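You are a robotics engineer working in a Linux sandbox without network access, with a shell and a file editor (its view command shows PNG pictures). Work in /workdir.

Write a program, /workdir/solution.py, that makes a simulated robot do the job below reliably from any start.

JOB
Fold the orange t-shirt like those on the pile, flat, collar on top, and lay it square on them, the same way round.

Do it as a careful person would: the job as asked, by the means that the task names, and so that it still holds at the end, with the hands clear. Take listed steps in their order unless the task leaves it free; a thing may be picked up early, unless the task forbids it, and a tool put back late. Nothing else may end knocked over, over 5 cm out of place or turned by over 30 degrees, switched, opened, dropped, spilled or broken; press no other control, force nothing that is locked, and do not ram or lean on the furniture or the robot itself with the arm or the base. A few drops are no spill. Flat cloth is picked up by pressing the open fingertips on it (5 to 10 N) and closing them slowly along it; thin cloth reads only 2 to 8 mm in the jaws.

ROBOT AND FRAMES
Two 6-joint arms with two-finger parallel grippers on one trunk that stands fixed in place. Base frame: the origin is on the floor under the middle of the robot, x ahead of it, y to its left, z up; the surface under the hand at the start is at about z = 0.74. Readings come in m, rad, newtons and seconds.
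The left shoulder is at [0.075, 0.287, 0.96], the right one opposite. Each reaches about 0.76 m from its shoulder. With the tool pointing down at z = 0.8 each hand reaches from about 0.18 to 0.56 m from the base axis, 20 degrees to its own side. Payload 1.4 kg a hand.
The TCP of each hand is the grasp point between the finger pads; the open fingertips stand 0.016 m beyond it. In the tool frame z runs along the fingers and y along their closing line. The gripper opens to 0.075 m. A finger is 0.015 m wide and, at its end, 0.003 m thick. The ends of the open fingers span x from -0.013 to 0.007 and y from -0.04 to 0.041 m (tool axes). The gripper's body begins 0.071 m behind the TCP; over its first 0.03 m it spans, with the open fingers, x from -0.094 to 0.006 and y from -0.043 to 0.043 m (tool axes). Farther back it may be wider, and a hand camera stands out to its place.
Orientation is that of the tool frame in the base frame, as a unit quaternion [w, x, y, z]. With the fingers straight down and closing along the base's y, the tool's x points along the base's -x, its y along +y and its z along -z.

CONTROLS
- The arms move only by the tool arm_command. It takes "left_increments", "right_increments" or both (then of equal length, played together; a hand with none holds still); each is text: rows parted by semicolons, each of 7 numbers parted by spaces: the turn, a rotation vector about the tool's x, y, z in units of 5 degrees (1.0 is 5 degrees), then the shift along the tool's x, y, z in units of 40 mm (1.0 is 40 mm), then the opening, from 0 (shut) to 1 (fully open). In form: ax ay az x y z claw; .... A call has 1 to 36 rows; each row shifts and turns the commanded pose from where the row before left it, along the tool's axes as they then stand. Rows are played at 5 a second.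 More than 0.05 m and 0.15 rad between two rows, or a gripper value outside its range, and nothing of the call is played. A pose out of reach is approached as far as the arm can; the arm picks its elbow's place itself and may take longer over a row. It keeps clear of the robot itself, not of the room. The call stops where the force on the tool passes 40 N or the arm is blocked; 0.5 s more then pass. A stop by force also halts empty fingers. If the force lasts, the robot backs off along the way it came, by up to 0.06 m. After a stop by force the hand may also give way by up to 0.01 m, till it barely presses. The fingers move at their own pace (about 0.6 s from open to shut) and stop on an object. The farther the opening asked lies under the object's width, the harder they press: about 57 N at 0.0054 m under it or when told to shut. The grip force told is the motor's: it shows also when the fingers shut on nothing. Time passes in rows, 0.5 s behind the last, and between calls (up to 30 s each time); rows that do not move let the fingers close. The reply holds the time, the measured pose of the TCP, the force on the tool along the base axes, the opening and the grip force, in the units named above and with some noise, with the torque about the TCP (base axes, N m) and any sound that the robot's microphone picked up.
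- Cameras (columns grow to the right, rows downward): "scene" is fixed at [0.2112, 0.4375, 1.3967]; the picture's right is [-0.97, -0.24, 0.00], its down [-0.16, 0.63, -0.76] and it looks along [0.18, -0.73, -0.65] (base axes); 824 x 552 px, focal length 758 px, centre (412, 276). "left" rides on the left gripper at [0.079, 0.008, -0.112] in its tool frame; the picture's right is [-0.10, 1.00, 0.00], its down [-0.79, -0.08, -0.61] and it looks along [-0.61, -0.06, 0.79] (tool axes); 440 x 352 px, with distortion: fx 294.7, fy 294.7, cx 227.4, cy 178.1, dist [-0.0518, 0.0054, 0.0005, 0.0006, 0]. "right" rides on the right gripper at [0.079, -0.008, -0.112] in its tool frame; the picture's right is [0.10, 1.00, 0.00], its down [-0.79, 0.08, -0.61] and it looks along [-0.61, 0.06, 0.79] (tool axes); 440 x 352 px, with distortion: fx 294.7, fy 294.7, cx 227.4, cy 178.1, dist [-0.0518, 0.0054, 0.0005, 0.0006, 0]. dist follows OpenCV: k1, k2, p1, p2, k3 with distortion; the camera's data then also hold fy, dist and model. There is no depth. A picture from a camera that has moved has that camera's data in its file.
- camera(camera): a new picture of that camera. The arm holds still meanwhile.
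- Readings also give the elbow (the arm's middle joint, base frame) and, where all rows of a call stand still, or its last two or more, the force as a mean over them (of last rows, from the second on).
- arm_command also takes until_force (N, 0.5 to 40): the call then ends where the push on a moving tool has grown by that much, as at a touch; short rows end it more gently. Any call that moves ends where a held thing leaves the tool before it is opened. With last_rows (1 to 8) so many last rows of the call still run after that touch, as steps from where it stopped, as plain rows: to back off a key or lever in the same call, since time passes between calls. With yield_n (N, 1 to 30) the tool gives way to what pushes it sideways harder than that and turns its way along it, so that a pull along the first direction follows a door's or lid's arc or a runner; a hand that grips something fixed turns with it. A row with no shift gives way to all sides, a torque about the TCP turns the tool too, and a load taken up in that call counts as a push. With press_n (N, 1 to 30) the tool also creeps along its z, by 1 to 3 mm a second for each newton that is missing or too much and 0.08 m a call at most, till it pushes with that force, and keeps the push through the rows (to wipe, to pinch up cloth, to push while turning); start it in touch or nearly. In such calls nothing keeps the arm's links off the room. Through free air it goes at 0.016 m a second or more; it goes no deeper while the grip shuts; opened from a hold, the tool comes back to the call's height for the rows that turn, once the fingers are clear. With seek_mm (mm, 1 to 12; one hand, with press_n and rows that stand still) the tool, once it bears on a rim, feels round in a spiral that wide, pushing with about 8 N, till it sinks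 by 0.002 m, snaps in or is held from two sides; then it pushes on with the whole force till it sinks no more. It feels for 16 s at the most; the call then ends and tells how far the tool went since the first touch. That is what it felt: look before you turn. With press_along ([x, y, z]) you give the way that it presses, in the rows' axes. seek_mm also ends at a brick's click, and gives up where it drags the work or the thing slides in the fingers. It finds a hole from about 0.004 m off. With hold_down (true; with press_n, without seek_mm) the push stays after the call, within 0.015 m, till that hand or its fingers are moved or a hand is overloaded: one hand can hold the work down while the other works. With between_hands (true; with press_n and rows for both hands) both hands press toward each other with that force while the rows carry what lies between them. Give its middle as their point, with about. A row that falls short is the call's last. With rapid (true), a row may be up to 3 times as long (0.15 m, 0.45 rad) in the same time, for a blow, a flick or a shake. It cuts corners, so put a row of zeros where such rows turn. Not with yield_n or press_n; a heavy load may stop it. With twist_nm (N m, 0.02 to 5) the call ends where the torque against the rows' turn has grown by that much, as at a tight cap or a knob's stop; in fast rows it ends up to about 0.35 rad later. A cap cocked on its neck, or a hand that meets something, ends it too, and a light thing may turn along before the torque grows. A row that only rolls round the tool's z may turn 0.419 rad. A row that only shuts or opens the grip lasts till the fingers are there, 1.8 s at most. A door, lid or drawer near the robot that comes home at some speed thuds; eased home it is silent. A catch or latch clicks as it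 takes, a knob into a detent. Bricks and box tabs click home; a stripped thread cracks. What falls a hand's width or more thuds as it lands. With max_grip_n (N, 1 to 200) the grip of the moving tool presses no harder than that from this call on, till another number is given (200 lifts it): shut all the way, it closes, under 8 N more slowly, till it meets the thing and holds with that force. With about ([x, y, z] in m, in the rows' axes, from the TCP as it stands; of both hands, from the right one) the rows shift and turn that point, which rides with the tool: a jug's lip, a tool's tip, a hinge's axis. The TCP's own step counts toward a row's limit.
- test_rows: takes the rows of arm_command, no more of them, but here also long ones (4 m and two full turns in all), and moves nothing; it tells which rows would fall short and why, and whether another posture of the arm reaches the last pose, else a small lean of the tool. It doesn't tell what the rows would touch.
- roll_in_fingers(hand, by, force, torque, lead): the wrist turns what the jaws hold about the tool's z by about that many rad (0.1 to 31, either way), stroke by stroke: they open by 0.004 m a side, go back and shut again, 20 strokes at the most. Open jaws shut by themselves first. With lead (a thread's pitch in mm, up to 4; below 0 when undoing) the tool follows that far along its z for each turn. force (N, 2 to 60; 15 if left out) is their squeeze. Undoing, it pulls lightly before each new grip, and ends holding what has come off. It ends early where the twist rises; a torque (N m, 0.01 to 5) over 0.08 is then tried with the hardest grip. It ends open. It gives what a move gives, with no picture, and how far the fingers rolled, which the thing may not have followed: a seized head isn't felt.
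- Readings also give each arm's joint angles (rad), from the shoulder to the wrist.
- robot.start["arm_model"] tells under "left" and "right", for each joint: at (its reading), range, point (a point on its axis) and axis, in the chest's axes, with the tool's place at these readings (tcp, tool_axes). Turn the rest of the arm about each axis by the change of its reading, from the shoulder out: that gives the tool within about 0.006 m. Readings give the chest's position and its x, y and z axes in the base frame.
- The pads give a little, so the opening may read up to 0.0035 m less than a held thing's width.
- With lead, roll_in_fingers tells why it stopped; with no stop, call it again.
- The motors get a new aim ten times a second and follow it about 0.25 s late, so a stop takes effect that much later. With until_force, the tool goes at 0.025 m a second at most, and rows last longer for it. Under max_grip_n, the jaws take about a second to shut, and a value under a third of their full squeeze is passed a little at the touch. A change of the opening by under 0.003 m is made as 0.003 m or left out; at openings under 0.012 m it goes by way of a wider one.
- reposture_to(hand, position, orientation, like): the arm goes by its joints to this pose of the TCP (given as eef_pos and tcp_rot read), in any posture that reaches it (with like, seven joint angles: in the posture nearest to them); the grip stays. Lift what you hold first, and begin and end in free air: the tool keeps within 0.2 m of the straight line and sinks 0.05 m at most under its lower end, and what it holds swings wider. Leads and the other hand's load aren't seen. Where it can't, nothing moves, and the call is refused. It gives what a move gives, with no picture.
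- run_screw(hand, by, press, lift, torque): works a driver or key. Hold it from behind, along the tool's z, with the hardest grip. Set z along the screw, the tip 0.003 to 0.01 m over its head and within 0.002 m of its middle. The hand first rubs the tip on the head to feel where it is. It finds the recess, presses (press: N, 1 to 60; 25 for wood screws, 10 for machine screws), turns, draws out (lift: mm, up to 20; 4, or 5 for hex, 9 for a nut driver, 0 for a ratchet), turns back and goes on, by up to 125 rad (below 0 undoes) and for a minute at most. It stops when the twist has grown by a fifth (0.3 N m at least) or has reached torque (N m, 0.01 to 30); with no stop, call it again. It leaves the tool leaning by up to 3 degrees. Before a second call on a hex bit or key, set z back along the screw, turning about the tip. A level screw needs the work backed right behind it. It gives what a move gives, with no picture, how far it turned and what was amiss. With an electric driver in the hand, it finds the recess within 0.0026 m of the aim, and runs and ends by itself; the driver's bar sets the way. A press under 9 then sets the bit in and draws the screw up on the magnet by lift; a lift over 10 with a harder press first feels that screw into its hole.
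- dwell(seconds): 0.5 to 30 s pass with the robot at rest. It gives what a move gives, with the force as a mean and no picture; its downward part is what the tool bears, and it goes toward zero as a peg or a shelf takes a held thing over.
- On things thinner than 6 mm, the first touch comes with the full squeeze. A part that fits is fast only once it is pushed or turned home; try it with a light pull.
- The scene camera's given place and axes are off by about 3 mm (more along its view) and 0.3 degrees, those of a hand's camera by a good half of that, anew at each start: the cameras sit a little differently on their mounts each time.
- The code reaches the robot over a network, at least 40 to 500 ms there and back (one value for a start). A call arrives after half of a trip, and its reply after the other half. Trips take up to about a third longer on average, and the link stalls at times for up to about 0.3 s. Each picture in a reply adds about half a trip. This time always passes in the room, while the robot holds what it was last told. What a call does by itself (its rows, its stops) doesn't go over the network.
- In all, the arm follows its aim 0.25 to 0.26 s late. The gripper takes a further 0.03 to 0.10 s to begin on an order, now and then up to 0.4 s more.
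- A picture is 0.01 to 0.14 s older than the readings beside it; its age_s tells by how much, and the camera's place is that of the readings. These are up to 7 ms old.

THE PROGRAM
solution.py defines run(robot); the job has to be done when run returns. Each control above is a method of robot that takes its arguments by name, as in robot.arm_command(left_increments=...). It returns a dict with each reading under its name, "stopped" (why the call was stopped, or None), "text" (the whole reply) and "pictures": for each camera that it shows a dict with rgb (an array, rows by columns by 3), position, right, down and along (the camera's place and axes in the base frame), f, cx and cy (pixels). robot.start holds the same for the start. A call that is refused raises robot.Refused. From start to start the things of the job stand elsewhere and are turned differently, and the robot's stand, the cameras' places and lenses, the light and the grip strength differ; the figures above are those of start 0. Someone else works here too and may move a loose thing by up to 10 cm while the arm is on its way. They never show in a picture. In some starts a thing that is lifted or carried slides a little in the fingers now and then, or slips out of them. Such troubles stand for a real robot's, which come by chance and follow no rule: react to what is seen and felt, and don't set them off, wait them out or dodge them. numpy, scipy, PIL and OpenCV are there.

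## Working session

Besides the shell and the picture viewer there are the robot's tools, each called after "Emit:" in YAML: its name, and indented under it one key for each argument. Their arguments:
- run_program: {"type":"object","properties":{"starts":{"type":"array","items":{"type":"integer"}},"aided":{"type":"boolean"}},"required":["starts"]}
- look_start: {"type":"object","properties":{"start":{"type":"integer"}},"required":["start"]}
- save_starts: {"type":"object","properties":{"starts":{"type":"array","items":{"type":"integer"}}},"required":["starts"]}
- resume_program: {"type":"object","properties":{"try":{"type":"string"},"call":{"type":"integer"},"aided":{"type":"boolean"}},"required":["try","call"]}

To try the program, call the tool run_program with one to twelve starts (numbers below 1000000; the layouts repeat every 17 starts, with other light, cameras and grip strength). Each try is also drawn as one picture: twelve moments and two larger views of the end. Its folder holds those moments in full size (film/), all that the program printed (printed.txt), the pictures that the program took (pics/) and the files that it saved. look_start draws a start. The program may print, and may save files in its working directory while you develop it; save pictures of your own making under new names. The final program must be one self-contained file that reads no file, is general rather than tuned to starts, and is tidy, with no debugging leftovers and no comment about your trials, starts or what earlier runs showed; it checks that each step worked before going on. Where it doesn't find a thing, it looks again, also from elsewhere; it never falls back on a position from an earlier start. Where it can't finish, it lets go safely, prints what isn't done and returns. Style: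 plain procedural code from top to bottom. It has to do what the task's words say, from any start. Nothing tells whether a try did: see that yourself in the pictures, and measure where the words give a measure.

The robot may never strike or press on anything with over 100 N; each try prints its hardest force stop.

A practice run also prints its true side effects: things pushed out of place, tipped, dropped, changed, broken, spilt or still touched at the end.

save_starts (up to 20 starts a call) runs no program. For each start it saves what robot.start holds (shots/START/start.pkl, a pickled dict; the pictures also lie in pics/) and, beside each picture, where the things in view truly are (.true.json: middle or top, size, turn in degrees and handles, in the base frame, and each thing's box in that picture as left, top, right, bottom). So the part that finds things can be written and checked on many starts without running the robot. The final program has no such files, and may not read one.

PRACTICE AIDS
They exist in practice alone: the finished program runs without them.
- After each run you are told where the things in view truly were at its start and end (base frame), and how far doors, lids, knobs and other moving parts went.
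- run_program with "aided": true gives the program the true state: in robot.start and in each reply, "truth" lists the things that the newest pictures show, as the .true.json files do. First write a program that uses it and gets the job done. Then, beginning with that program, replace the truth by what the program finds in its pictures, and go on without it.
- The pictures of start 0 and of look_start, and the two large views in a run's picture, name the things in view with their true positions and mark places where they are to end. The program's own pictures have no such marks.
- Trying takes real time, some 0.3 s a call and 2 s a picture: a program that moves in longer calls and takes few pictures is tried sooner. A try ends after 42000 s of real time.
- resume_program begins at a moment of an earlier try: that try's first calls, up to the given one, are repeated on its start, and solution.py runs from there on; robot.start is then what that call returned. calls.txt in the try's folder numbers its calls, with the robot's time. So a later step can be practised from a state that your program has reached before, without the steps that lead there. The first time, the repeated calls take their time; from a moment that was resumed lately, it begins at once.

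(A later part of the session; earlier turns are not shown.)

```bash
cd /workdir/dev; cat src/b_see.py; cat src/c_cloth.py; cat src/dbg.py 2>/dev/null || cat dbg.py
```

```text
# ---------------------------------------------------------------- seeing

# Half the outline of a t-shirt that lies flat: along it from the hem, and across from its middle.
HALF_SHIRT = [(0, 0.1825), (0.296, 0.1825), (0.279, 0.22), (0.378, 0.281), (0.387, 0.275), (0.455, 0.153),
              (0.487, 0.07), (0.499, 0.057), (0.487, 0.03), (0.484, 0)]
SHIRT = np.array([(a, -b) for a, b in HALF_SHIRT] + HALF_SHIRT[-2::-1])[::-1]
CLOTH = TABLE + 0.003


def orthonormal(matrix):
    u, _, v = np.linalg.svd(matrix)
    return u @ v


def project(view, points, pose):
    local = (points - pose[0]) @ pose[1]
    depth = np.maximum(local[..., 2], 1e-3)
    x, y = local[..., 0] / depth, local[..., 1] / depth
    k1, k2, p1, p2, k3 = view["dist"]
    r = np.minimum(x * x + y * y, 2.5)
    radial = 1 + k1 * r + k2 * r ** 2 + k3 * r ** 3
    x, y = x * radial + 2 * p1 * x * y + p2 * (r + 2 * x * x), y * radial + p1 * (r + 2 * y * y) + 2 * p2 * x * y
    return np.stack([x, y], -1) * view["lens"].diagonal()[:2] + view["lens"][:2, 2]


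def rays(view, pixels):
    flat = cv2.undistortPoints(pixels.astype(float).reshape(-1, 1, 2), view["lens"], view["dist"]).reshape(-1, 2)
    return np.c_[flat, np.ones(len(flat))]


def on_plane(directions, pose, height):
    """Where rays of a camera meet a level plane, and how far off that is."""
    directions = directions @ pose[1].T
    distance = (height - pose[0][2]) / np.minimum(directions[:, 2], -0.05)
    return (pose[0] + distance[:, None] * directions)[:, :2], distance


def make_view(name, picture):
    """A picture with its lens, its camera's place as read, and the pixels that the own gripper hides."""
    axes = orthonormal(np.array([picture["right"], picture["down"], picture["along"]]).T)
    view = {"name": name, "rgb": picture["rgb"], "pose": (np.array(picture["position"]), axes),
            "lens": np.array([[picture["f"], 0, picture["cx"]], [0, picture.get("fy", picture["f"]), picture["cy"]],
                              [0, 0, 1.0]]),
            "dist": np.array(picture.get("dist", np.zeros(5)), float)}
    hidden = np.zeros(view["rgb"].shape[:2], np.uint8)
    if name in HANDS:
        position, axes = view["hand"] = read_pose(name)
        half = gap_of(name) / 2
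        parts = [[[0.008, s * (half - 0.001), 0.018], [0.008, s * (half + 0.004), 0.018],
                  [-0.013, s * (half - 0.001), 0.018], [0.008, s * (half + 0.029), -0.066],
                  [0.008, s * (half - 0.001), -0.07], [-0.06, s * (half - 0.001), -0.06]] for s in (-1, 1)]
        parts.append([[x, y, z] for x in (0.008, -0.094) for y in (-0.062, 0.062) for z in (-0.064, -0.09)])
        for part in parts:
            corners = project(view, position + np.array(part) @ axes.T, view["pose"])
            cv2.fillConvexPoly(hidden, cv2.convexHull(corners.astype(np.int32)), 1)
        hidden = cv2.dilate(hidden, np.ones((13, 13), np.uint8))
    hidden[:3], hidden[-3:], hidden[:, :3], hidden[:, -3:] = 1, 1, 1, 1
    view["hidden"] = hidden > 0
    return view


def take_view(name):
    return make_view(name, state["robot"].camera(camera=name)["pictures"][name])


def camera_pose(view, offsets=None, error=np.zeros(6)):
    """The camera's true place and axes; error turns and shifts it further, about the TCP for a hand."""
    position, axes = view["pose"]
    pivot, rotation, shift = position, turn(error[:3]), error[3:]
    if "hand" in view:
        pivot = view["hand"][0]
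        place, tool_axes = shifted(view["name"], *view["hand"], (offsets or state["offsets"])[view["name"]])
        rotation, shift = rotation @ tool_axes @ view["hand"][1].T, shift + place - pivot
    return pivot + shift + rotation @ (position - pivot), rotation @ axes


def orange(rgb):
    red, green, blue = np.moveaxis(cv2.GaussianBlur(rgb, (0, 0), 0.8) + 4.0, -1, 0)
    return (red - green > 0.16 * (red + green)) & (red > 1.6 * blue)


def edges_of(view, mask, every=4):
    """Rays to points on the mask's outline that nothing hides, and rays to a step farther along it."""
    mask = cv2.morphologyEx(mask.astype(np.uint8), cv2.MORPH_OPEN, np.ones((3, 3), np.uint8))
    lines = [c[:, 0] for c in cv2.findContours(mask, cv2.RETR_EXTERNAL, cv2.CHAIN_APPROX_NONE)[0]
             if cv2.contourArea(c) > 150]
    if not lines:
        return np.zeros((0, 3)), np.zeros((0, 3))
    pixels = np.vstack(lines)
    along = unit(np.vstack([np.roll(line, -4, 0) - np.roll(line, 4, 0) for line in lines]))
    chosen = np.flatnonzero(~view["hidden"][pixels[:, 1], pixels[:, 0]])[::every]
    if not len(chosen):
        return np.zeros((0, 3)), np.zeros((0, 3))
    return rays(view, pixels[chosen] + 0.5), rays(view, pixels[chosen] + 0.5 + along[chosen])


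def placed(outline, frame):
    """An outline's points on the table for a frame (x, y, yaw in rad, scale)."""
    c, s = np.cos(frame[2]), np.sin(frame[2])
    return frame[:2] + frame[3] * np.asarray(outline) @ np.array([[c, s], [-s, c]])


def nearest_sides(points, along, outline):
    """For edge points, the nearest side of the outline that runs their way, and the distance to it."""
    sides = np.roll(outline, -1, 0) - outline
    offsets = points[:, None] - outline
    share = np.clip((offsets * sides).sum(-1) / (sides * sides).sum(-1), 0, 1)
    distance = np.linalg.norm(offsets - share[..., None] * sides, axis=-1) + 0.2 * (along @ unit(sides).T > -0.75)
    return distance.argmin(1), distance.min(1)


def fit_edges(edge_sets, model, spread, height=CLOTH, reach=0.04):
    """Fit parameters, with these prior spreads about zero, so that the edges lie on an outline.

    model(x) gives the cameras' poses and the outline. Returns x and each edge point's distance from the outline.
    """
    x = np.zeros(len(spread))
    for tolerance in np.r_[np.geomspace(reach, 0.002, 8), 0.002, 0.002]:
        poses, outline = model(x)
        matches = []
        for (first, second), pose in zip(edge_sets, poses):
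            points, distance = on_plane(first, pose, height)
            side, miss = nearest_sides(points, unit(on_plane(second, pose, height)[0] - points), outline)
            matches.append((side, miss, 1 / (1 + (miss / tolerance) ** 2) / (0.003 + 0.012 * distance)))

        def residuals(values):
            poses, outline = model(values)
            normals = unit(np.roll(outline, -1, 0) - outline) @ np.array([[0, -1], [1, 0]])
            parts = [((on_plane(edges[0], pose, height)[0] - outline[side]) * normals[side]).sum(1) * weight
                     for edges, pose, (side, _, weight) in zip(edge_sets, poses, matches)]
            return np.concatenate(parts + [values / spread])

        now = residuals(x)
        slopes = np.stack([(residuals(x + 1e-5 * e) - now) / 1e-5 for e in np.eye(len(x))], 1)
        x = x - np.linalg.lstsq(slopes, now, rcond=None)[0]
    return x, [miss for _, miss, _ in matches]


def look_pose(hand, target, top=1.25):
    """A pose from which the hand's camera looks down on target from as high and as straight as it can."""
    mount = orthonormal(np.array([[-0.1 * SIDE[hand], 1, 0], [-0.79, -0.08 * SIDE[hand], -0.61],
                                  [-0.61, -0.06 * SIDE[hand], 0.79]]).T)
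    yaw, height, back, aside = (a.ravel() for a in np.meshgrid(
        np.radians(np.arange(-150, 151, 15)), np.arange(top, 0.99, -0.03), np.arange(-0.1, 0.21, 0.05),
        np.arange(-0.18, 0.19, 0.06)))
    ahead = np.c_[np.cos(yaw), np.sin(yaw), 0 * yaw]
    camera = np.r_[target[:2], 0] + height[:, None] * UP - back[:, None] * ahead + aside[:, None] * np.cross(UP, ahead)
    along = unit(np.r_[target[:2], TABLE] + 0.16 * (height - TABLE)[:, None] * ahead - camera)
    down = unit(ahead - along * (ahead * along).sum(1, keepdims=True))
    axes = np.stack([np.cross(down, along), down, along], -1) @ mount.T
    places = camera - axes @ np.array([0.079, 0.008 * SIDE[hand], -0.112])
    angles = joints(hand, places, axes)[0]
    good = (strains(hand, places, axes, OPEN)[0] < -0.004).all(1) & (np.abs(angles[:, 3:]) < [1.42, 1.4, 1.93]).all(1)
    good &= (places[:, 0] > 0.2) & (places[:, 2] > 0.88)
    if not good.any():
        raise Trouble(f"the {hand} hand cannot look at {np.round(target, 2)}")
    best = np.where(good, height - 2 * (back ** 2 + aside ** 2) - 0.011 * np.abs(yaw), -9).argmax()
    return places[best], axes[best], OPEN


def look_at(hand, target, top=1.25):
    travel({hand: look_pose(hand, target, top)})
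    return take_view(hand)


def fit_shirt(views, frame, calibrate):
    """Refine the flat shirt's frame; with calibrate, also learn how far the joints stand off their readings."""
    edge_sets = [edges_of(view, orange(view["rgb"]), 5) for view in views]
    spread = [0.05, 0.05, 0.2, 0.01] + 2 * [0.01, 0.007, 0.012, 0.04, 0.04, 0.05] * calibrate
    first = len(spread)
    for view in views:
        spread += [0.006] * 3 + [0.002 if "hand" in view else 0.003] * 3

    def offsets_of(x):
        return {"left": SAG + x[4:10], "right": SAG + x[10:16]} if calibrate else state["offsets"]

    def model(x):
        poses = [camera_pose(view, offsets_of(x), error) for view, error in zip(views, x[first:].reshape(-1, 6))]
        return poses, placed(SHIRT, frame + x[:4])

    x, misses = fit_edges(edge_sets, model, np.array(spread))
    state["offsets"] = offsets_of(x)
    return frame + x[:4], misses


def strip_outline(shape):
    """The shirt with its sides folded in: shape holds changes of its half widths and of its ends."""
    sides = [[(end, s * (0.107 + widths[0])), (0.24, s * (0.107 + widths[1])), (0.474 + shape[8], s * (0.107 + widths[2]))]
             for s, widths, end in ((1, shape[:3], shape[6]), (-1, shape[3:6], shape[7]))]
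    neck = [(along + shape[8], across) for along, across in HALF_SHIRT[6:]]
    return np.array(sides[0] + neck + [(a, -b) for a, b in neck[-2::-1]] + sides[1][::-1])


def fit_outline(views, frame, outline_of, spread, height, reach=0.03):
    """Refine a frame, and the shape values of an outline in it, from the orange edges in the views."""
    edge_sets = [edges_of(view, orange(view["rgb"]), 4) for view in views]
    first = 3 + len(spread)
    spread = [0.03, 0.03, 0.15] + list(spread) + ([0.005] * 3 + [0.002] * 3) * len(views)

    def model(x):
        poses = [camera_pose(view, error=error) for view, error in zip(views, x[first:].reshape(-1, 6))]
        return poses, placed(outline_of(x[3:first]), frame + np.r_[x[:3], 0])

    x, misses = fit_edges(edge_sets, model, np.array(spread), height, reach)
    return frame + np.r_[x[:3], 0], x[3:first], misses


# ---------------------------------------------------------------- handling cloth

def plan_pinches(wishes, gap, weights=(1, 8, 0.7)):
    """Pinches of edges for (spot, inward heading) wishes: one finger stands on spot, the other one closes toward it."""
    goals = {}
    for hand, (spot, inward) in wishes.items():
        easy = 0.6 * bearing(spot - shoulder(hand)[:2])
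        axes = tool(easy + (inward - easy) % 180 - 90)
        goals[hand] = [(np.r_[spot, TABLE + height] - heading(inward) * opening / 2, axes, opening)
                       for height, opening in ((0.04, gap), (-0.005, gap), (-0.005, 0.0))]
    grasps = {}
    for hand, poses in plan(goals, weights, 20).items():
        spot, inward = wishes[hand]
        axes = poses[1][1]
        across = unit(axes[:, 1] * [1, 1, 0]) * np.sign(axes[:, 1] @ heading(inward))
        grasps[hand] = {"spot": np.array(spot), "axes": axes, "across": across, "gap": gap}
        print("   pinch", hand, np.round(spot, 3), "change", round(bearing(across) - inward), "lean", np.degrees(axes[2, 1]).round(), "tilt", np.degrees(np.arcsin(axes[2, 0])).round())
    return grasps


def pinch_pose(grasp, height, gap=None):
    gap = grasp["gap"] if gap is None else gap
    tip = np.r_[grasp["spot"], height] - grasp["across"] * gap / 2
    return tcp_for(tip, grasp["axes"], gap), grasp["axes"], gap


def over(grasps, height=0.07):
    paths = plan({hand: [(tip_of(pinch_pose(grasp, TABLE + height)), grasp["axes"], grasp["gap"])] for hand, grasp in grasps.items()})
    return {hand: path[0] for hand, path in paths.items()}


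def hover(grasp, height=0.026):
    return [pinch_pose(grasp, TABLE + height)] * 2


def make_up_lag(hand):
    state["push"][hand] = state["command"][hand][0] - read_pose(hand)[0]


def settle(hand, outline, height=CLOTH, spread=0.02):
    """Hovering over an edge, see where the hand really is, and make up for what it trails its command."""
    view = take_view(hand)
    edges = edges_of(view, orange(view["rgb"]), 3)
    error, (miss,) = fit_edges([edges], lambda x: ([camera_pose(view, error=x)], outline),
                               np.array([0.008] * 3 + [spread, spread, 0.0005]), height, 0.025)
    state["local"][hand] = error[3:]
    make_up_lag(hand)
    print("   settle", hand, np.degrees(error[:3]).round(1), (error[3:] * 1000).round(1), (miss < 0.003).sum(), len(miss))


def pinch(grasps, press=0.005):
    """Press the open fingertips on the table, and shut them with the inner one staying where it is."""
    feeling = dict(grasps)
    move({hand: [pinch_pose(grasp, TABLE + z) for z in (0.012, 0.003, -0.004)] for hand, grasp in feeling.items()})
    for depth in (0.004, 0.009, 0.014, 0.019):
        for hand in list(feeling):
            height = tip_of(true_pose(hand))[2] - TABLE
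            print("   touch", hand, round(height * 1000, 1), depth)
            if height + depth > 0.004:
                state["local"][hand][2] += 0.001 - height
                state["push"][hand][2] = np.clip(state["push"][hand][2], -0.004, 0)
                del feeling[hand]
        if not feeling:
            break
        move({hand: [pinch_pose(grasp, TABLE - depth - 0.005)] for hand, grasp in feeling.items()})
    move({hand: [pinch_pose(grasp, TABLE - press, gap) for gap in np.linspace(grasp["gap"], 0, 8)]
          for hand, grasp in grasps.items()})
    for hand in grasps:
        state["push"][hand] = np.zeros(3)


def brush_off(tip, axes, onward):
    """Goals that let go at tip and stroke the pinched bit of cloth flat on the way out."""
    return [(tip + onward * far + UP * high, axes, 0.014)
            for far, high in ((0, 0), (0, 0), (0.015, 0.002), (0.03, 0.005), (0.036, 0.03), (0.036, 0.07))]


def fold_side(side, frame, half_width):
    far, near = HANDS if side > 0 else HANDS[::-1]
    yaw = np.degrees(frame[2])
    inward = heading(yaw - 90 * side)
    held = {near: (0.014, 0.162), far: (0.376, 0.256)}
    outline = placed(SHIRT, frame)

    def point(along, across):
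        return placed([along, side * across], frame)

    grasps = {hand: plan_pinch(hand, point(*held[hand]), inward, yaw) for hand in held}
    waiting = pose_near(far, np.r_[point(0.33, 0.4), 0.86], tool(yaw, 25), grasps[far]["gap"], hover(grasps[near])[0])
    travel({far: waiting, near: over(grasps[near])})
    move({near: hover(grasps[near])})
    settle(near, outline)
    pinch([grasps[near]])
    take_view(near)

    def arc(hand, share):
        along, across = held[hand]
        radius, angle = across - half_width - 0.0025, np.pi * share
        landing = 0.012 if hand == near else 0.014 + 0.006 * (side < 0)
        height = TABLE + 0.008 + (landing - 0.008) * share + (0.9 if hand == near else 0.8) * radius * np.sin(angle)
        axes = grasps[hand]["axes"] if hand == far else tool(yaw, 22, yaw + 90 * side)
        return np.r_[point(along, across - radius * (1 - np.cos(angle))), height], axes, 0.0

    aside = pose_near(near, *arc(near, 0.08), hover(grasps[far])[0])
    move({near: [pinch_pose(grasps[near], TABLE + 0.01, 0.0), aside], far: [waiting, waiting, over(grasps[far], aside)] + hover(grasps[far])})
    settle(far, outline)
    pinch([grasps[far]])
    take_view(far)
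    move(pair(far, {hand: [arc(hand, f) for f in np.linspace(0, 1, 9)[1:]] for hand in held}), 0.035)
    take_view("scene")
    for hand in held:
        make_up_lag(hand)
    move(pair(far, {hand: brush_off(*arc(hand, 1)[:2], inward) for hand in held}))


def fold_hem(frame, shape, shoulders_at=0.53):
    yaw = np.degrees(frame[2])
    outline = strip_outline(shape)
    corners = {"left": outline[0], "right": outline[-1]}
    held = {hand: corners[hand] + [0.018, -0.021 * SIDE[hand]] for hand in HANDS}
    grasps = {hand: plan_pinch(hand, placed(held[hand], frame), heading(yaw - 66 * SIDE[hand]), yaw + 24 * SIDE[hand], 0.05, 9)
              for hand in HANDS}
    print("   room", room_between(*[balls_of(hand, *pinch_pose(grasps[hand], TABLE, 0.0)) for hand in HANDS]))
    travel({hand: over(grasps[hand]) for hand in HANDS})
    move({hand: hover(grasps[hand], 0.032) for hand in HANDS})
    for hand in HANDS:
        settle(hand, placed(outline, frame), TABLE + 0.006)
    pinch(list(grasps.values()))
    for hand in HANDS:
        take_view(hand)
    top = 0.474 + shape[8]
    pull = max(0.0, placed([top, 0], frame)[0] - shoulders_at)
    high, sag = 0.2, 0.15
    length = np.sqrt(high ** 2 + 2 * sag * high)
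    slack = length - sag * np.arcsinh(length / sag)
    print("   pull", pull, "slack", slack)
    start = 0.018
    back = start + slack - pull
    end = top - 0.012 - 0.018 - pull
    way = [(start + 0.002, 0.02), (start + 0.25 * (back - start), 0.07), (start + 0.6 * (back - start), 0.14), (back, high)]
    middle = (start - pull + end) / 2
    way += [(middle - (end - middle) * np.cos(a), 0.022 + (0.8 * (end - middle)) * np.sin(a)) for a in np.radians([80, 100, 120, 140, 155, 168, 180])]

    def goal(hand, along, height):
        return np.r_[placed([along, held[hand][1]], frame), TABLE + height], tool(yaw + 24 * SIDE[hand]), 0.0

    move(pair("left", {hand: [goal(hand, *w) for w in way[:4]] for hand in HANDS}), 0.035)
    take_view("scene"); take_view("left")
    move(pair("left", {hand: [goal(hand, *w) for w in way[4:]] for hand in HANDS}), 0.035)
    take_view("scene")
    for hand in HANDS:
        make_up_lag(hand)
    move(pair("left", {hand: brush_off(*goal(hand, *way[-1])[:2], heading(yaw)) for hand in HANDS}))
    return frame - pull * np.r_[heading(yaw)[:2], 0, 0]



import time, pickle, copy, base64
np.set_printoptions(precision=4, suppress=True, linewidth=170)
LOG=[]; SNAP={}; T0=time.time()
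def snap(): return copy.deepcopy({k:v for k,v in state.items() if k not in('robot','reply')})
class Spy:
    def __init__(s,robot,n=0): s.r=robot; s.start=robot.start; s.Refused=robot.Refused; s.n=n
    def __getattr__(s,name):
        def call(**k):
            import sys
            r=getattr(s.r,name)(**k); s.n+=1; SNAP[s.n]=snap()
            f=sys._getframe(1); tags=[]
            while f and len(tags)<4 and f.f_code.co_name!='run': tags.append(f.f_code.co_name); f=f.f_back
            tag='<'.join(t for t in tags if t not in ('move','take_view','job'))
            LOG.append((s.n,tag,dict(r)))
            if name=='arm_command':
                for h in HANDS:
                    if h+'_increments' in k:
                        c=state['command'][h]; p=np.array(r[h+'_eef_pos']); w,x,y,z=r[h+'_tcp_rot']; R=Rotation.from_quat([x,y,z,w]).as_matrix()
                        print(f"[{s.n}] {tag} t={r['t']:.1f} w={time.time()-T0:.0f} n={k[h+'_increments'].count(';')+1} {h[0]} tip={tip_of((p,R,r[h+'_finger_gap'])).round(3)} err={((p-c[0])*1000).round()} F={np.round(r[h+'_ft_force'])} gap={r[h+'_finger_gap']} gf={r[h+'_finger_force']:.0f}")
                extra=[l for l in r['text'].split('\n') if not l.startswith(('left_','right_','chest','t:','left j','right j','stops so far'))]
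                if extra: print('   !!',extra)
            else: print(f"[{s.n}] {tag} {name} {k} w={time.time()-T0:.0f}")
            return r
        return call
def dump(): pickle.dump(LOG,open('log.pkl','wb')); SNAP['end']=snap(); pickle.dump(SNAP,open('state.pkl','wb'))
def truth(r=None):
    r=r or (LOG[-1][2] if LOG else state['reply'])
    return {t['name']:t for t in r.get('truth',[])}
def true_frame(t):
    c=np.array(t['own_corners'])[:,:2]; o=(c[0]+c[1])/2; v=(c[1]-c[0])+(c[2]-c[3]); return np.r_[o,np.arctan2(-v[0],v[1]),1]
RESUME=None
def run(robot):
    begin(Spy(robot,RESUME[0] if RESUME else 0))
    if RESUME: state.update(pickle.loads(base64.b64decode(RESUME[1])))
    try: job()
    finally: dump()
def show(cam='scene'):
    take_view(cam); print('    ',[(k['name'][7:11],k['centre'],k['yaw']+90,k['tilt']) for k in truth().values() if 'yaw' in k], [(k['corners'],k['top_z']) for k in truth().values() if 'corners' in k])
```

```bash
cd /workdir/dev; for f in x1 x3 x5; do echo "#### $f"; cat src/$f.py; done; ls ../runs; ls ../runs/018_start15 ../runs/018_start15/film; cat fake.py env.py mont.py
```

```text
#### x1
def job():
    frame=true_frame(truth()['orange t-shirt']); print(frame)
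    travel({h:parked(h) for h in HANDS})
    views=[take_view('scene')]
    for h in HANDS:
        views.append(look_at(h,placed([0.22,0],frame)))
        travel({h:(np.array([0.27,0.07*SIDE[h],0.96]),tool(0),OPEN)}); views.append(take_view(h))
        travel({h:parked(h)})
    frame,miss=fit_shirt(views,frame,True); state['frame']=frame
    print(frame,{h:np.degrees(o).round(1) for h,o in state['offsets'].items()},[round(float((k<0.004).mean()),2) for k in miss])
    for side in (1,-1):
        fold_side(side,frame,0.1075)
        travel({h:parked(h) for h in HANDS}); views=[take_view('scene')]
        views.append(look_at('right',placed([0.22,0],frame))); travel({'right':parked('right')})
        if side>0:
            f,_,miss=fit_outline(views,frame,lambda s: SHIRT,[],CLOTH,0.015); print('shirt now',f,[round(float((k<0.004).mean()),2) for k in miss]); frame=f
    frame,shape,miss=fit_outline(views,frame,strip_outline,[0.015]*6+[0.01]*3,TABLE+0.006); print('strip',frame,shape,[round(float((k<0.004).mean()),2) for k in miss])
    state['strip']=frame,shape
    frame=fold_hem(frame,shape); state['frame']=frame
    travel({h:parked(h) for h in HANDS}); views=[take_view('scene')]
    look_at('right',placed([0.36,0],frame)); travel({'right':parked('right')})
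#### x3
def job():
    for h in HANDS:
        state['local'][h]=np.zeros(3); state['push'][h]=np.zeros(3); state['command'][h]=to_command(h,parked(h))
    frame,shape=state['strip']
    frame=fold_hem(frame,shape); state['frame']=frame
    travel({h:parked(h) for h in HANDS}); views=[take_view('scene')]
    look_at('right',placed([0.36,0],frame)); travel({'right':parked('right')})
#### x5
def job():
    hand='left'
    def at(x,y,yaw,z): return pose_near(hand,np.array([x,y,z]),tool(yaw),OPEN)
    A=np.array([0.515,0.451,70]); B=np.array([0.42,0.33,-20])
    travel({hand:at(*A,0.9)}); move({hand:[at(*A,0.84)]*2}); make_up_lag(hand)
    move({hand:[at(*A,z) for z in (0.81,0.79,0.775)]}); show(); take_view(hand)
    for f0,f1 in ((0,0.3),(0.3,1)):
        move({hand:[at(*(A+(B-A)*f),0.775) for f in np.linspace(f0,f1,5)[1:]]},0.025); show()
    take_view(hand)
    move({hand:[at(*B,0.82),at(*B,0.88)]}); show()
002_start1
003_start9
004_start7
005_start7
006_start13
006_start7
006_start9
007_start15
008_start15
009_start15
010_start15
011_start15
012_start15
013_start15
014_start15
015_start15
016_start15
017_start15
018_start15
../runs/018_start15:
calls.txt
film
film.png
log.pkl
pics
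printed.txt
solution.py
state.pkl

../runs/018_start15/film:
00_122s.png
01_129s.png
02_139s.png
03_146s.png
04_155s.png
05_162s.png
06_162s.png
07_171s.png
08_173s.png
09_176s.png
10_179s.png
11_179s.png
# dry run: a stand-in robot that follows commands exactly and draws the flat shirt, to catch crashes and bad rows
import sys,pickle,runpy,numpy as np,cv2
from scipy.spatial.transform import Rotation as Rot
sys.path.insert(0,'/workdir/dev'); from vis0 import truths,project,frame; from camerr import OUT
def RR(q): return Rot.from_quat([*q[1:],q[0]]).as_matrix()
class Fake:
    Refused=RuntimeError
    def __init__(s,i):
        s.start=pickle.load(open(f'/workdir/shots/{i}/start.pkl','rb')); s.T=truths(i); s.c={}; s.start['truth']=list(s.T.values()); s.r=dict(s.start); s.r['text']='t: 0'; s.r['pictures']={}
    def arm_command(s,**k):
        r=dict(s.r); r['stopped']=None; n=0
        for h in ('left','right'):
            if h+'_increments' not in k: continue
            p=s.c.get(h,np.array(r[h+'_eef_pos'])); q=r[h+'_tcp_rot']; R=Rot.from_quat([*q[1:],q[0]]); rows=k[h+'_increments'].split(';'); n=len(rows); assert n<=36
            for row in rows:
                a=np.array(row.split(),float); assert np.linalg.norm(a[:3])*np.radians(5)<0.1501 and np.linalg.norm(a[3:6])*0.04<0.0501 and 0<=a[6]<=1,(h,row)
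                p=p+R.apply(a[3:6]*0.04); R=R*Rot.from_rotvec(np.radians(a[:3]*5))
            s.c[h]=p.copy(); p[2]=max(p[2],0.761); q=R.as_quat(); r[h+'_eef_pos']=list(p); r[h+'_tcp_rot']=[q[3],*q[:3]]; r[h+'_finger_gap']=max(0.004,a[6]*0.075)
        r['t']+=0.2*n+0.7; s.r=r; return r
    def camera(s,camera):
        p=dict(s.start['pictures'][camera])
        if camera!='scene':
            P0,R0,P1,R1=np.array(s.start[camera+'_eef_pos']),RR(s.start[camera+'_tcp_rot']),np.array(s.r[camera+'_eef_pos']),RR(s.r[camera+'_tcp_rot']); Q=R1@R0.T
            p['position']=P1+Q@(p['position']-P0)
            for k in ('right','down','along'): p[k]=Q@p[k]
        o,u,v=frame(s.T['orange t-shirt']); O=np.vstack([np.linspace(a,b,20) for a,b in zip(OUT,np.roll(OUT,-1,0))]); W=np.c_[o+O@np.array([u,v]),np.full(len(O),0.743)]
        im=np.full(p['rgb'].shape,140,'u1'); cv2.fillPoly(im,[np.clip(project(p,W),-5000,5000).astype('i4')],(220,120,60)); p['rgb']=im
        return {'pictures':{camera:p},'truth':s.start['truth']}
if __name__=='__main__':
    G=runpy.run_path('/workdir/solution.py'); f=Fake(int(sys.argv[1]))
    if G.get('RESUME'):
        import base64; st=pickle.loads(base64.b64decode(G['RESUME'][1])); f.r=dict(f.r); f.pic0=dict(f.start); f.start=dict(f.start)
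        for h,(p,R,g) in st['command'].items():
            q=Rot.from_matrix(R).as_quat(); f.r[h+'_eef_pos']=list(p); f.r[h+'_tcp_rot']=[q[3],*q[:3]]
    G['run'](f)
import sys,pickle,numpy as np
for f in ('a_arm','b_see','c_cloth'): exec(open(f'/workdir/dev/src/{f}.py').read())
np.set_printoptions(precision=3,suppress=True,linewidth=170)
state.update(offsets={h:SAG.copy() for h in HANDS},local={h:np.zeros(3) for h in HANDS},push={h:np.zeros(3) for h in HANDS})
import sys,cv2,numpy as np,glob,os
# mont.py out cols height files...
out,cols,H=sys.argv[1],int(sys.argv[2]),int(sys.argv[3]); ims=[]
for f in sys.argv[4:]:
    im=cv2.imread(f); im=cv2.resize(im,(round(im.shape[1]*H/im.shape[0]),H),interpolation=cv2.INTER_AREA if H<im.shape[0] else cv2.INTER_CUBIC)
    cv2.putText(im,os.path.basename(f)[:-4],(4,16),0,0.55,(0,255,255),1,cv2.LINE_AA); ims.append(im)
rows=[np.hstack(ims[i:i+cols]) for i in range(0,len(ims),cols)]
W=max(r.shape[1] for r in rows)
cv2.imwrite(out,np.vstack([np.pad(r,((0,0),(0,W-r.shape[1]),(0,0))) for r in rows]))
```

View /workdir/start0/pics/000_scene.png

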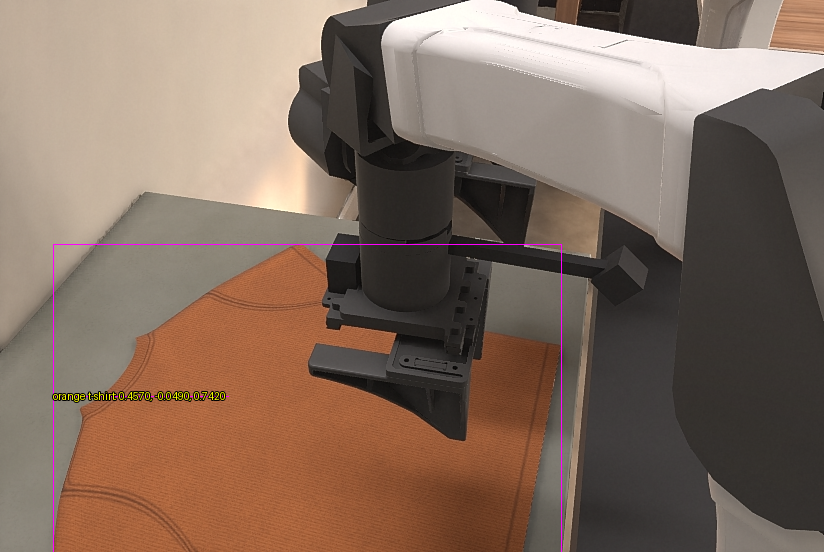

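View /workdir/runs/018_start15/film.png

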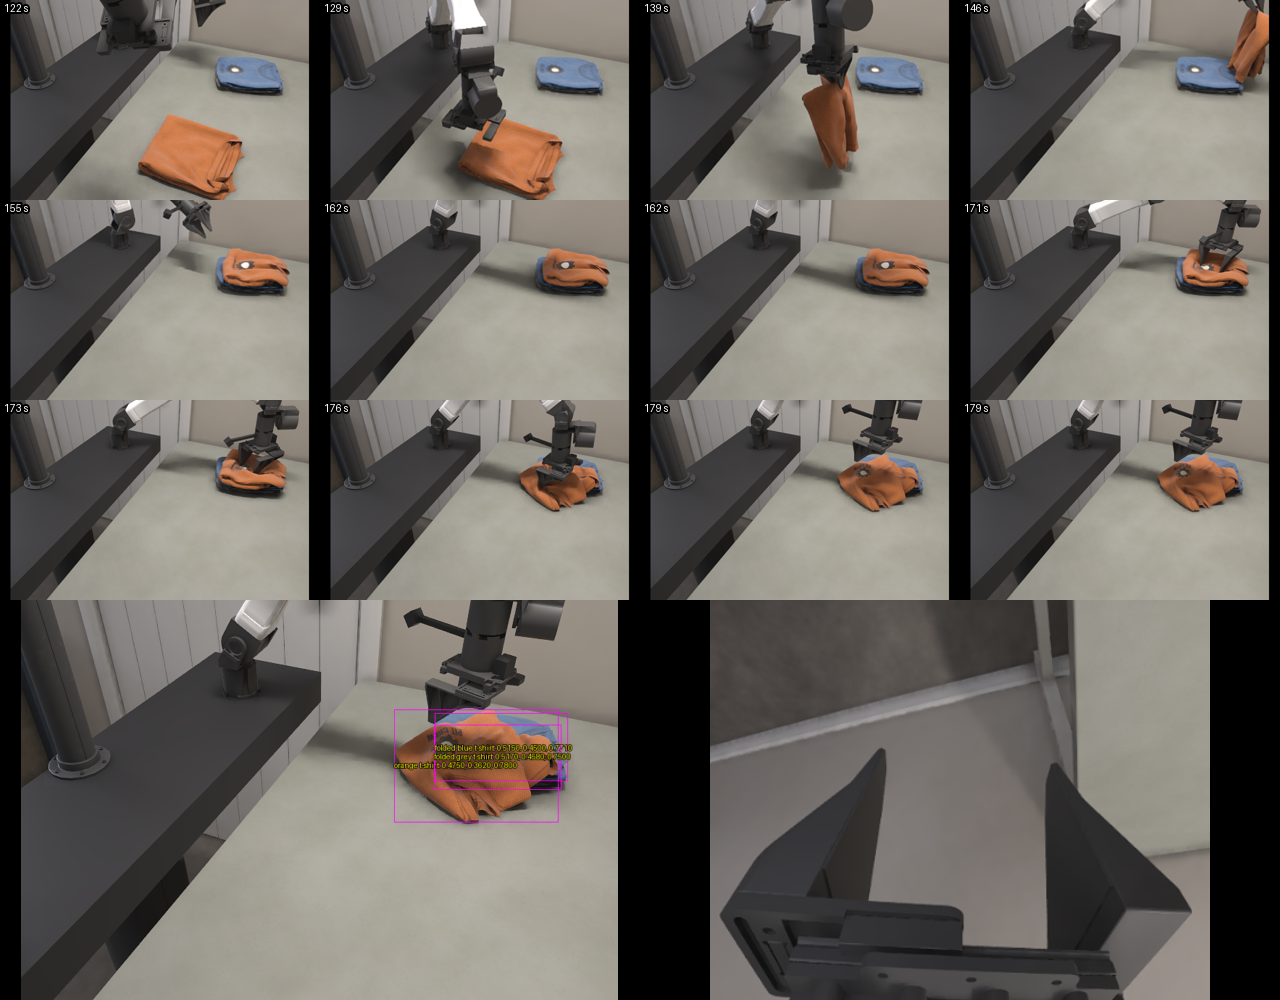

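```bash
cd /workdir; cat runs/018_start15/printed.txt | head -60; ls runs/018_start15/pics; cat dev/src/x4.py dev/src/x6.py
```

```text
[91] travel t=167.9 w=414 n=23 l tip=[0.524 0.454 0.902] err=[-2.  1.  1.] F=[-2. -1. -1.] gap=0.0745 gf=0
[92]  t=169.3 w=415 n=3 l tip=[0.523 0.452 0.841] err=[-3. -1.  1.] F=[-4. -2. -0.] gap=0.0745 gf=0
[93]  t=170.8 w=424 n=3 l tip=[0.522 0.449 0.786] err=[-8. -4. 11.] F=[-1.  1. 15.] gap=0.0745 gf=0
[94] show camera {'camera': 'scene'} w=429
     [('blue', [0.515, 0.451, 0.771], 18.0, 0), ('grey', [0.517, 0.458, 0.75], 16.0, 0)] [([[0.446, 0.323, 0.804], [0.651, 0.39, 0.784], [0.642, 0.511, 0.796], [0.423, 0.518, 0.801]], 0.822)]
[95]  camera {'camera': 'left'} w=436
[96]  t=173.2 w=467 n=4 l tip=[0.512 0.429 0.785] err=[11. 12. 11.] F=[ 3.  5. 21.] gap=0.0747 gf=0
[97] show camera {'camera': 'scene'} w=472
     [('blue', [0.515, 0.451, 0.771], 18.0, 0), ('grey', [0.517, 0.458, 0.75], 16.0, 0)] [([[0.428, 0.327, 0.801], [0.638, 0.367, 0.789], [0.583, 0.537, 0.786], [0.434, 0.53, 0.794]], 0.821)]
[98]  t=176.1 w=520 n=8 l tip=[0.457 0.348 0.776] err=[22. 19.  7.] F=[ 5.  3. 13.] gap=0.075 gf=2
[99] show camera {'camera': 'scene'} w=524
     [('blue', [0.515, 0.451, 0.771], 18.0, 0), ('grey', [0.517, 0.458, 0.75], 16.0, 0)] [([[0.507, 0.236, 0.746], [0.625, 0.373, 0.791], [0.488, 0.498, 0.814], [0.347, 0.358, 0.769]], 0.824)]
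[100]  camera {'camera': 'left'} w=531
[101]  t=178.5 w=552 n=4 l tip=[0.437 0.33  0.874] err=[ 4.  1. -4.] F=[ 0.  1. -1.] gap=0.0745 gf=0
[102] show camera {'camera': 'scene'} w=553
     [('blue', [0.515, 0.45, 0.771], 18.0, 0), ('grey', [0.517, 0.458, 0.75], 16.0, 0)] [([[0.506, 0.234, 0.745], [0.624, 0.371, 0.791], [0.487, 0.497, 0.813], [0.343, 0.361, 0.763]], 0.823)]
117_scene.json
117_scene.png
121_scene.json
121_scene.png
122_left.json
122_left.png
124_scene.json
124_scene.png
126_scene.json
126_scene.png
127_left.json
127_left.png
129_scene.json
129_scene.png
def job():
    hand='left'
    frame=np.array([0.3189,0.0025,-0.0138,1]); yaw=np.degrees(frame[2]); deep=0.064
    G=plan_pinches({hand:(placed([deep,0],frame),yaw-0.01)},0.075); g=G[hand]
    travel(over(G)); move({hand:hover(g,0.05)}); make_up_lag(hand)
    pinch(G); move({hand:[pinch_pose(g,TABLE,0.0)]})
    take_view(hand)
    up=[(np.r_[placed([deep+a,0],frame),TABLE+z],tool(yaw-90),0.0) for a,z in ((0.002,0.03),(0.01,0.08),(0.025,0.13),(0.04,0.18),(0.055,0.22),(0.06,0.235))]
    move(plan({hand:up}),0.03) or 1/0; show()
    P=np.array([0.515,0.451,np.radians(18),1]); py=18; top=0.781
    L=0.235-deep+0.005
    a=up[-1][0]; b=np.r_[placed([0.122,0],P),top+L+0.03]
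    path=[(a+(b-a)*f,tool(yaw-90+(py+90-yaw+90)*min(1,f*1.2),35*f,py),0.0) for f in np.linspace(0,1,16)[1:]]
    move(plan({hand:path},(1,3,1)),0.03) or 1/0; show()
    way=[(0.115,L-0.005),(0.09,L-0.025),(0.05,L-0.06),(0.0,L-0.11),(-0.04,0.04),(-0.062,0.016)]
    goals=[(np.r_[placed([x,0],P),top+z],tool(py+90,40+5*k,py),0.0) for k,(x,z) in enumerate(way)]
    move(plan({hand:goals[:3]}),0.025); show()
    move(plan({hand:goals[3:]}),0.025); show(); take_view(hand)
    tip,axes,_=goals[-1]
    out=[(tip-heading(py)*d+UP*z,axes,0.03) for d,z in ((0,-0.005),(0,-0.005),(0.03,-0.005),(0.06,-0.005),(0.11,0.0),(0.11,0.1))]
    move(plan({hand:out}),0.025)
    look_at(hand,P[:2]); show()
def pp(paths):
    for h,p in paths.items(): print('     ',h,[tuple(np.degrees(Rotation.from_matrix(k[1]@tool(0).T).as_rotvec()).round().astype(int).tolist()) for k in p])
    return paths
def job():
    frame=np.array([0.3189,0.0025,-0.0138,1]); yaw=np.degrees(frame[2]); deep=0.042
    along={'right':0.027,'left':0.207}
    G=plan_pinches({h:(placed([along[h],0.103-deep],frame),yaw-90) for h in HANDS},0.068)
    O=over(G,0.09)
    travel({'left':O['left'],'right':pose_near('right',np.array([0.3,-0.15,0.85]),tool(0),0.068)})
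    move({'right':[O['right']]}) or 1/0
    move({h:hover(G[h],0.05) for h in HANDS}) or 1/0
    for h in HANDS: make_up_lag(h)
    pinch(G); move({h:[pinch_pose(G[h],TABLE,0.0)] for h in HANDS})
    for h in HANDS: take_view(h)
    L=0.207-deep
    up=[(0.002,0.03),(0.01,0.07),(0.03,0.12),(0.06,0.16),(0.07,0.2),(0.06,0.245)]
    move(pp(plan({h:[(np.r_[placed([along[h],0.103-deep-a],frame),TABLE+z],tool(yaw),0.0) for a,z in up] for h in HANDS})),0.03) or 1/0
    show()
    P=np.array([0.431,0.269,np.radians(-1),1]); py=-1; top=0.781
    def goal(h,y,z,t): return np.r_[placed([along[h]-0.118,y],P),top+z],tool(py,t,py+90),0.0
    way=[(-0.2,0.205,10),(-0.1,0.205,25),(0.0,0.2,40),(0.07,0.19,50),(0.1,L+0.015,50)]
    move(pp(plan({h:[goal(h,*w) for w in way] for h in HANDS})),0.03) or 1/0
    show()
    way=[(0.1,L-0.005,50),(0.07,L-0.022,48),(0.03,L-0.055,45),(-0.01,L-0.095,42),(-0.045,0.04,40),(-0.066,0.016,40)]
    move(pp(plan({h:[goal(h,*w) for w in way[:3]] for h in HANDS})),0.025) or 1/0
    show()
    move(pp(plan({h:[goal(h,*w) for w in way[3:]] for h in HANDS})),0.025) or 1/0
    show()
    out=[(-0.066,0.02,40),(-0.066,0.02,40),(-0.1,0.02,40),(-0.13,0.02,40),(-0.16,0.04,35),(-0.16,0.1,30)]
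    move(pp(plan({h:[(*goal(h,*w)[:2],0.03) for w in out] for h in HANDS})),0.025)
    travel({h:parked(h) for h in HANDS}); show()
    look_at('left',P[:2])
```

```bash
cd /workdir; ls runs/011_start15/pics | grep png | tr '\n' ' '; tail -30 runs/011_start15/printed.txt; ls -l --time-style=full-iso runs/006_*/printed.txt runs/006_*/solution.py runs/005*/printed.txt; for d in runs/006_*; do tail -2 $d/printed.txt; done
```

```text
071_left.png 072_right.png 076_left.png 077_right.png 079_scene.png 080_left.png 082_scene.png 085_scene.png 087_right.png [54] fold_hem t=99.9 w=334 n=2 l tip=[0.231 0.102 0.775] err=[-4. -0.  3.] F=[ 1. -0.  1.] gap=0.0498 gf=0
[54] fold_hem t=99.9 w=334 n=2 r tip=[ 0.233 -0.102  0.773] err=[-1.  0.  2.] F=[ 1. -0.  1.] gap=0.05 gf=0
[55] settle<fold_hem camera {'camera': 'left'} w=334
   settle left [ 0.1  0.  -0.2] [ 5.2  0.1 -0. ] 112 113
[56] settle<fold_hem camera {'camera': 'right'} w=335
   settle right [ 0.   0.  -0.1] [ 4.8 -8.6  0. ] 96 96
[57] pinch<fold_hem t=102.1 w=342 n=3 l tip=[0.225 0.103 0.741] err=[-8.  2.  8.] F=[ 1.  6. 24.] gap=0.0495 gf=0
[57] pinch<fold_hem t=102.1 w=342 n=3 r tip=[ 0.225 -0.096  0.741] err=[-5. -2.  8.] F=[ 2. -6. 23.] gap=0.0495 gf=0
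   touch left 1.2 0.004
   touch right 2.3 0.004
[58] pinch<fold_hem t=104.5 w=365 n=8 l tip=[0.232 0.081 0.742] err=[-10.   2.   9.] F=[ 3.  6. 25.] gap=0.0055 gf=6
[58] pinch<fold_hem t=104.5 w=365 n=8 r tip=[ 0.234 -0.073  0.742] err=[-6. -2.  8.] F=[ 1. -5. 18.] gap=0.002 gf=54
[59] fold_hem camera {'camera': 'left'} w=369
[60] fold_hem camera {'camera': 'right'} w=374
   pull 0.1581482571837438 slack 0.09257831966761668
[61] fold_hem t=107.7 w=395 n=8 l tip=[0.174 0.072 0.941] err=[ 1. -7. -0.] F=[ 1.  0. -1.] gap=0.0018 gf=54
[61] fold_hem t=107.7 w=395 n=8 r tip=[ 0.177 -0.063  0.94 ] err=[4. 4. 0.] F=[ 0. -2. -2.] gap=0.002 gf=54
[62] fold_hem camera {'camera': 'scene'} w=397
[63] fold_hem camera {'camera': 'left'} w=401
[64] fold_hem t=112.7 w=435 n=17 l tip=[0.503 0.075 0.768] err=[-4. -1.  4.] F=[-1.  0.  2.] gap=0.0018 gf=53
[64] fold_hem t=112.7 w=435 n=17 r tip=[ 0.506 -0.078  0.768] err=[ 0. -1.  5.] F=[-5. -1.  1.] gap=0.002 gf=54
[65] fold_hem camera {'camera': 'scene'} w=439
[66] fold_hem t=115.3 w=464 n=7 l tip=[0.549 0.077 0.827] err=[ 1.  0. -5.] F=[ 4. -2. -1.] gap=0.0138 gf=0
[66] fold_hem t=115.3 w=464 n=7 r tip=[ 0.546 -0.079  0.827] err=[ 4. -1. -3.] F=[ 0.  0. -1.] gap=0.014 gf=0
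[67] travel t=118.5 w=471 n=12 l tip=[0.313 0.453 0.934] err=[-4. -2. -0.] F=[3. 1. 1.] gap=0.075 gf=0
[67] travel t=118.5 w=471 n=12 r tip=[ 0.311 -0.457  0.935] err=[-1.  1.  2.] F=[ 1. -1.  1.] gap=0.0745 gf=0
[68]  camera {'camera': 'scene'} w=472
[69] travel<look_at t=121.9 w=474 n=11 r tip=[ 0.349 -0.033  1.092] err=[ 3. -1.  1.] F=[-3. -1. -2.] gap=0.0745 gf=0
[70] look_at camera {'camera': 'right'} w=474
[71] travel t=125.3 w=476 n=11 r tip=[ 0.314 -0.452  0.933] err=[ 1.  5. -0.] F=[ 2. -2.  1.] gap=0.0745 gf=0
-rw-r--r-- 1 agent agent  1491 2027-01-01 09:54:38.813435340 +0000 runs/005_start7/printed.txt
-rw-r--r-- 1 agent agent   896 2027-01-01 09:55:42.819987208 +0000 runs/006_start13/printed.txt
-rw-r--r-- 1 agent agent 10057 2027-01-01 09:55:39.103390926 +0000 runs/006_start13/solution.py
-rw-r--r-- 1 agent agent  8224 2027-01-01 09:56:37.769782859 +0000 runs/006_start7/printed.txt
-rw-r--r-- 1 agent agent 10057 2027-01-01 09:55:39.276894706 +0000 runs/006_start7/solution.py
-rw-r--r-- 1 agent agent  1734 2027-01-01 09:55:51.929192082 +0000 runs/006_start9/printed.txt
-rw-r--r-- 1 agent agent 10057 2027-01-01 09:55:38.941969276 +0000 runs/006_start9/solution.py
           ~~~~^^^
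TypeError: 'NoneType' object is not subscriptable
[43] cam right cal wall=56
[44] travel t=81.8 wall=58 right p=[ 0.2988 -0.4505  0.9495] err=[-1.2 -0.5 -0.5] rot=[ 0.4  0.8 -1.1] F=[2.5, -1.0, 0.9] gap=0.075 gf=0.1 stop=None
            ^^^^^^^^^^^^^^^^^^^^^^^^^^^
RuntimeError: short
```

```bash
cd /workdir; python3 dev/mont.py /tmp/m.png 2 480 runs/011_start15/pics/085_scene.png runs/011_start15/pics/087_right.png
```

```text
(no output)
```

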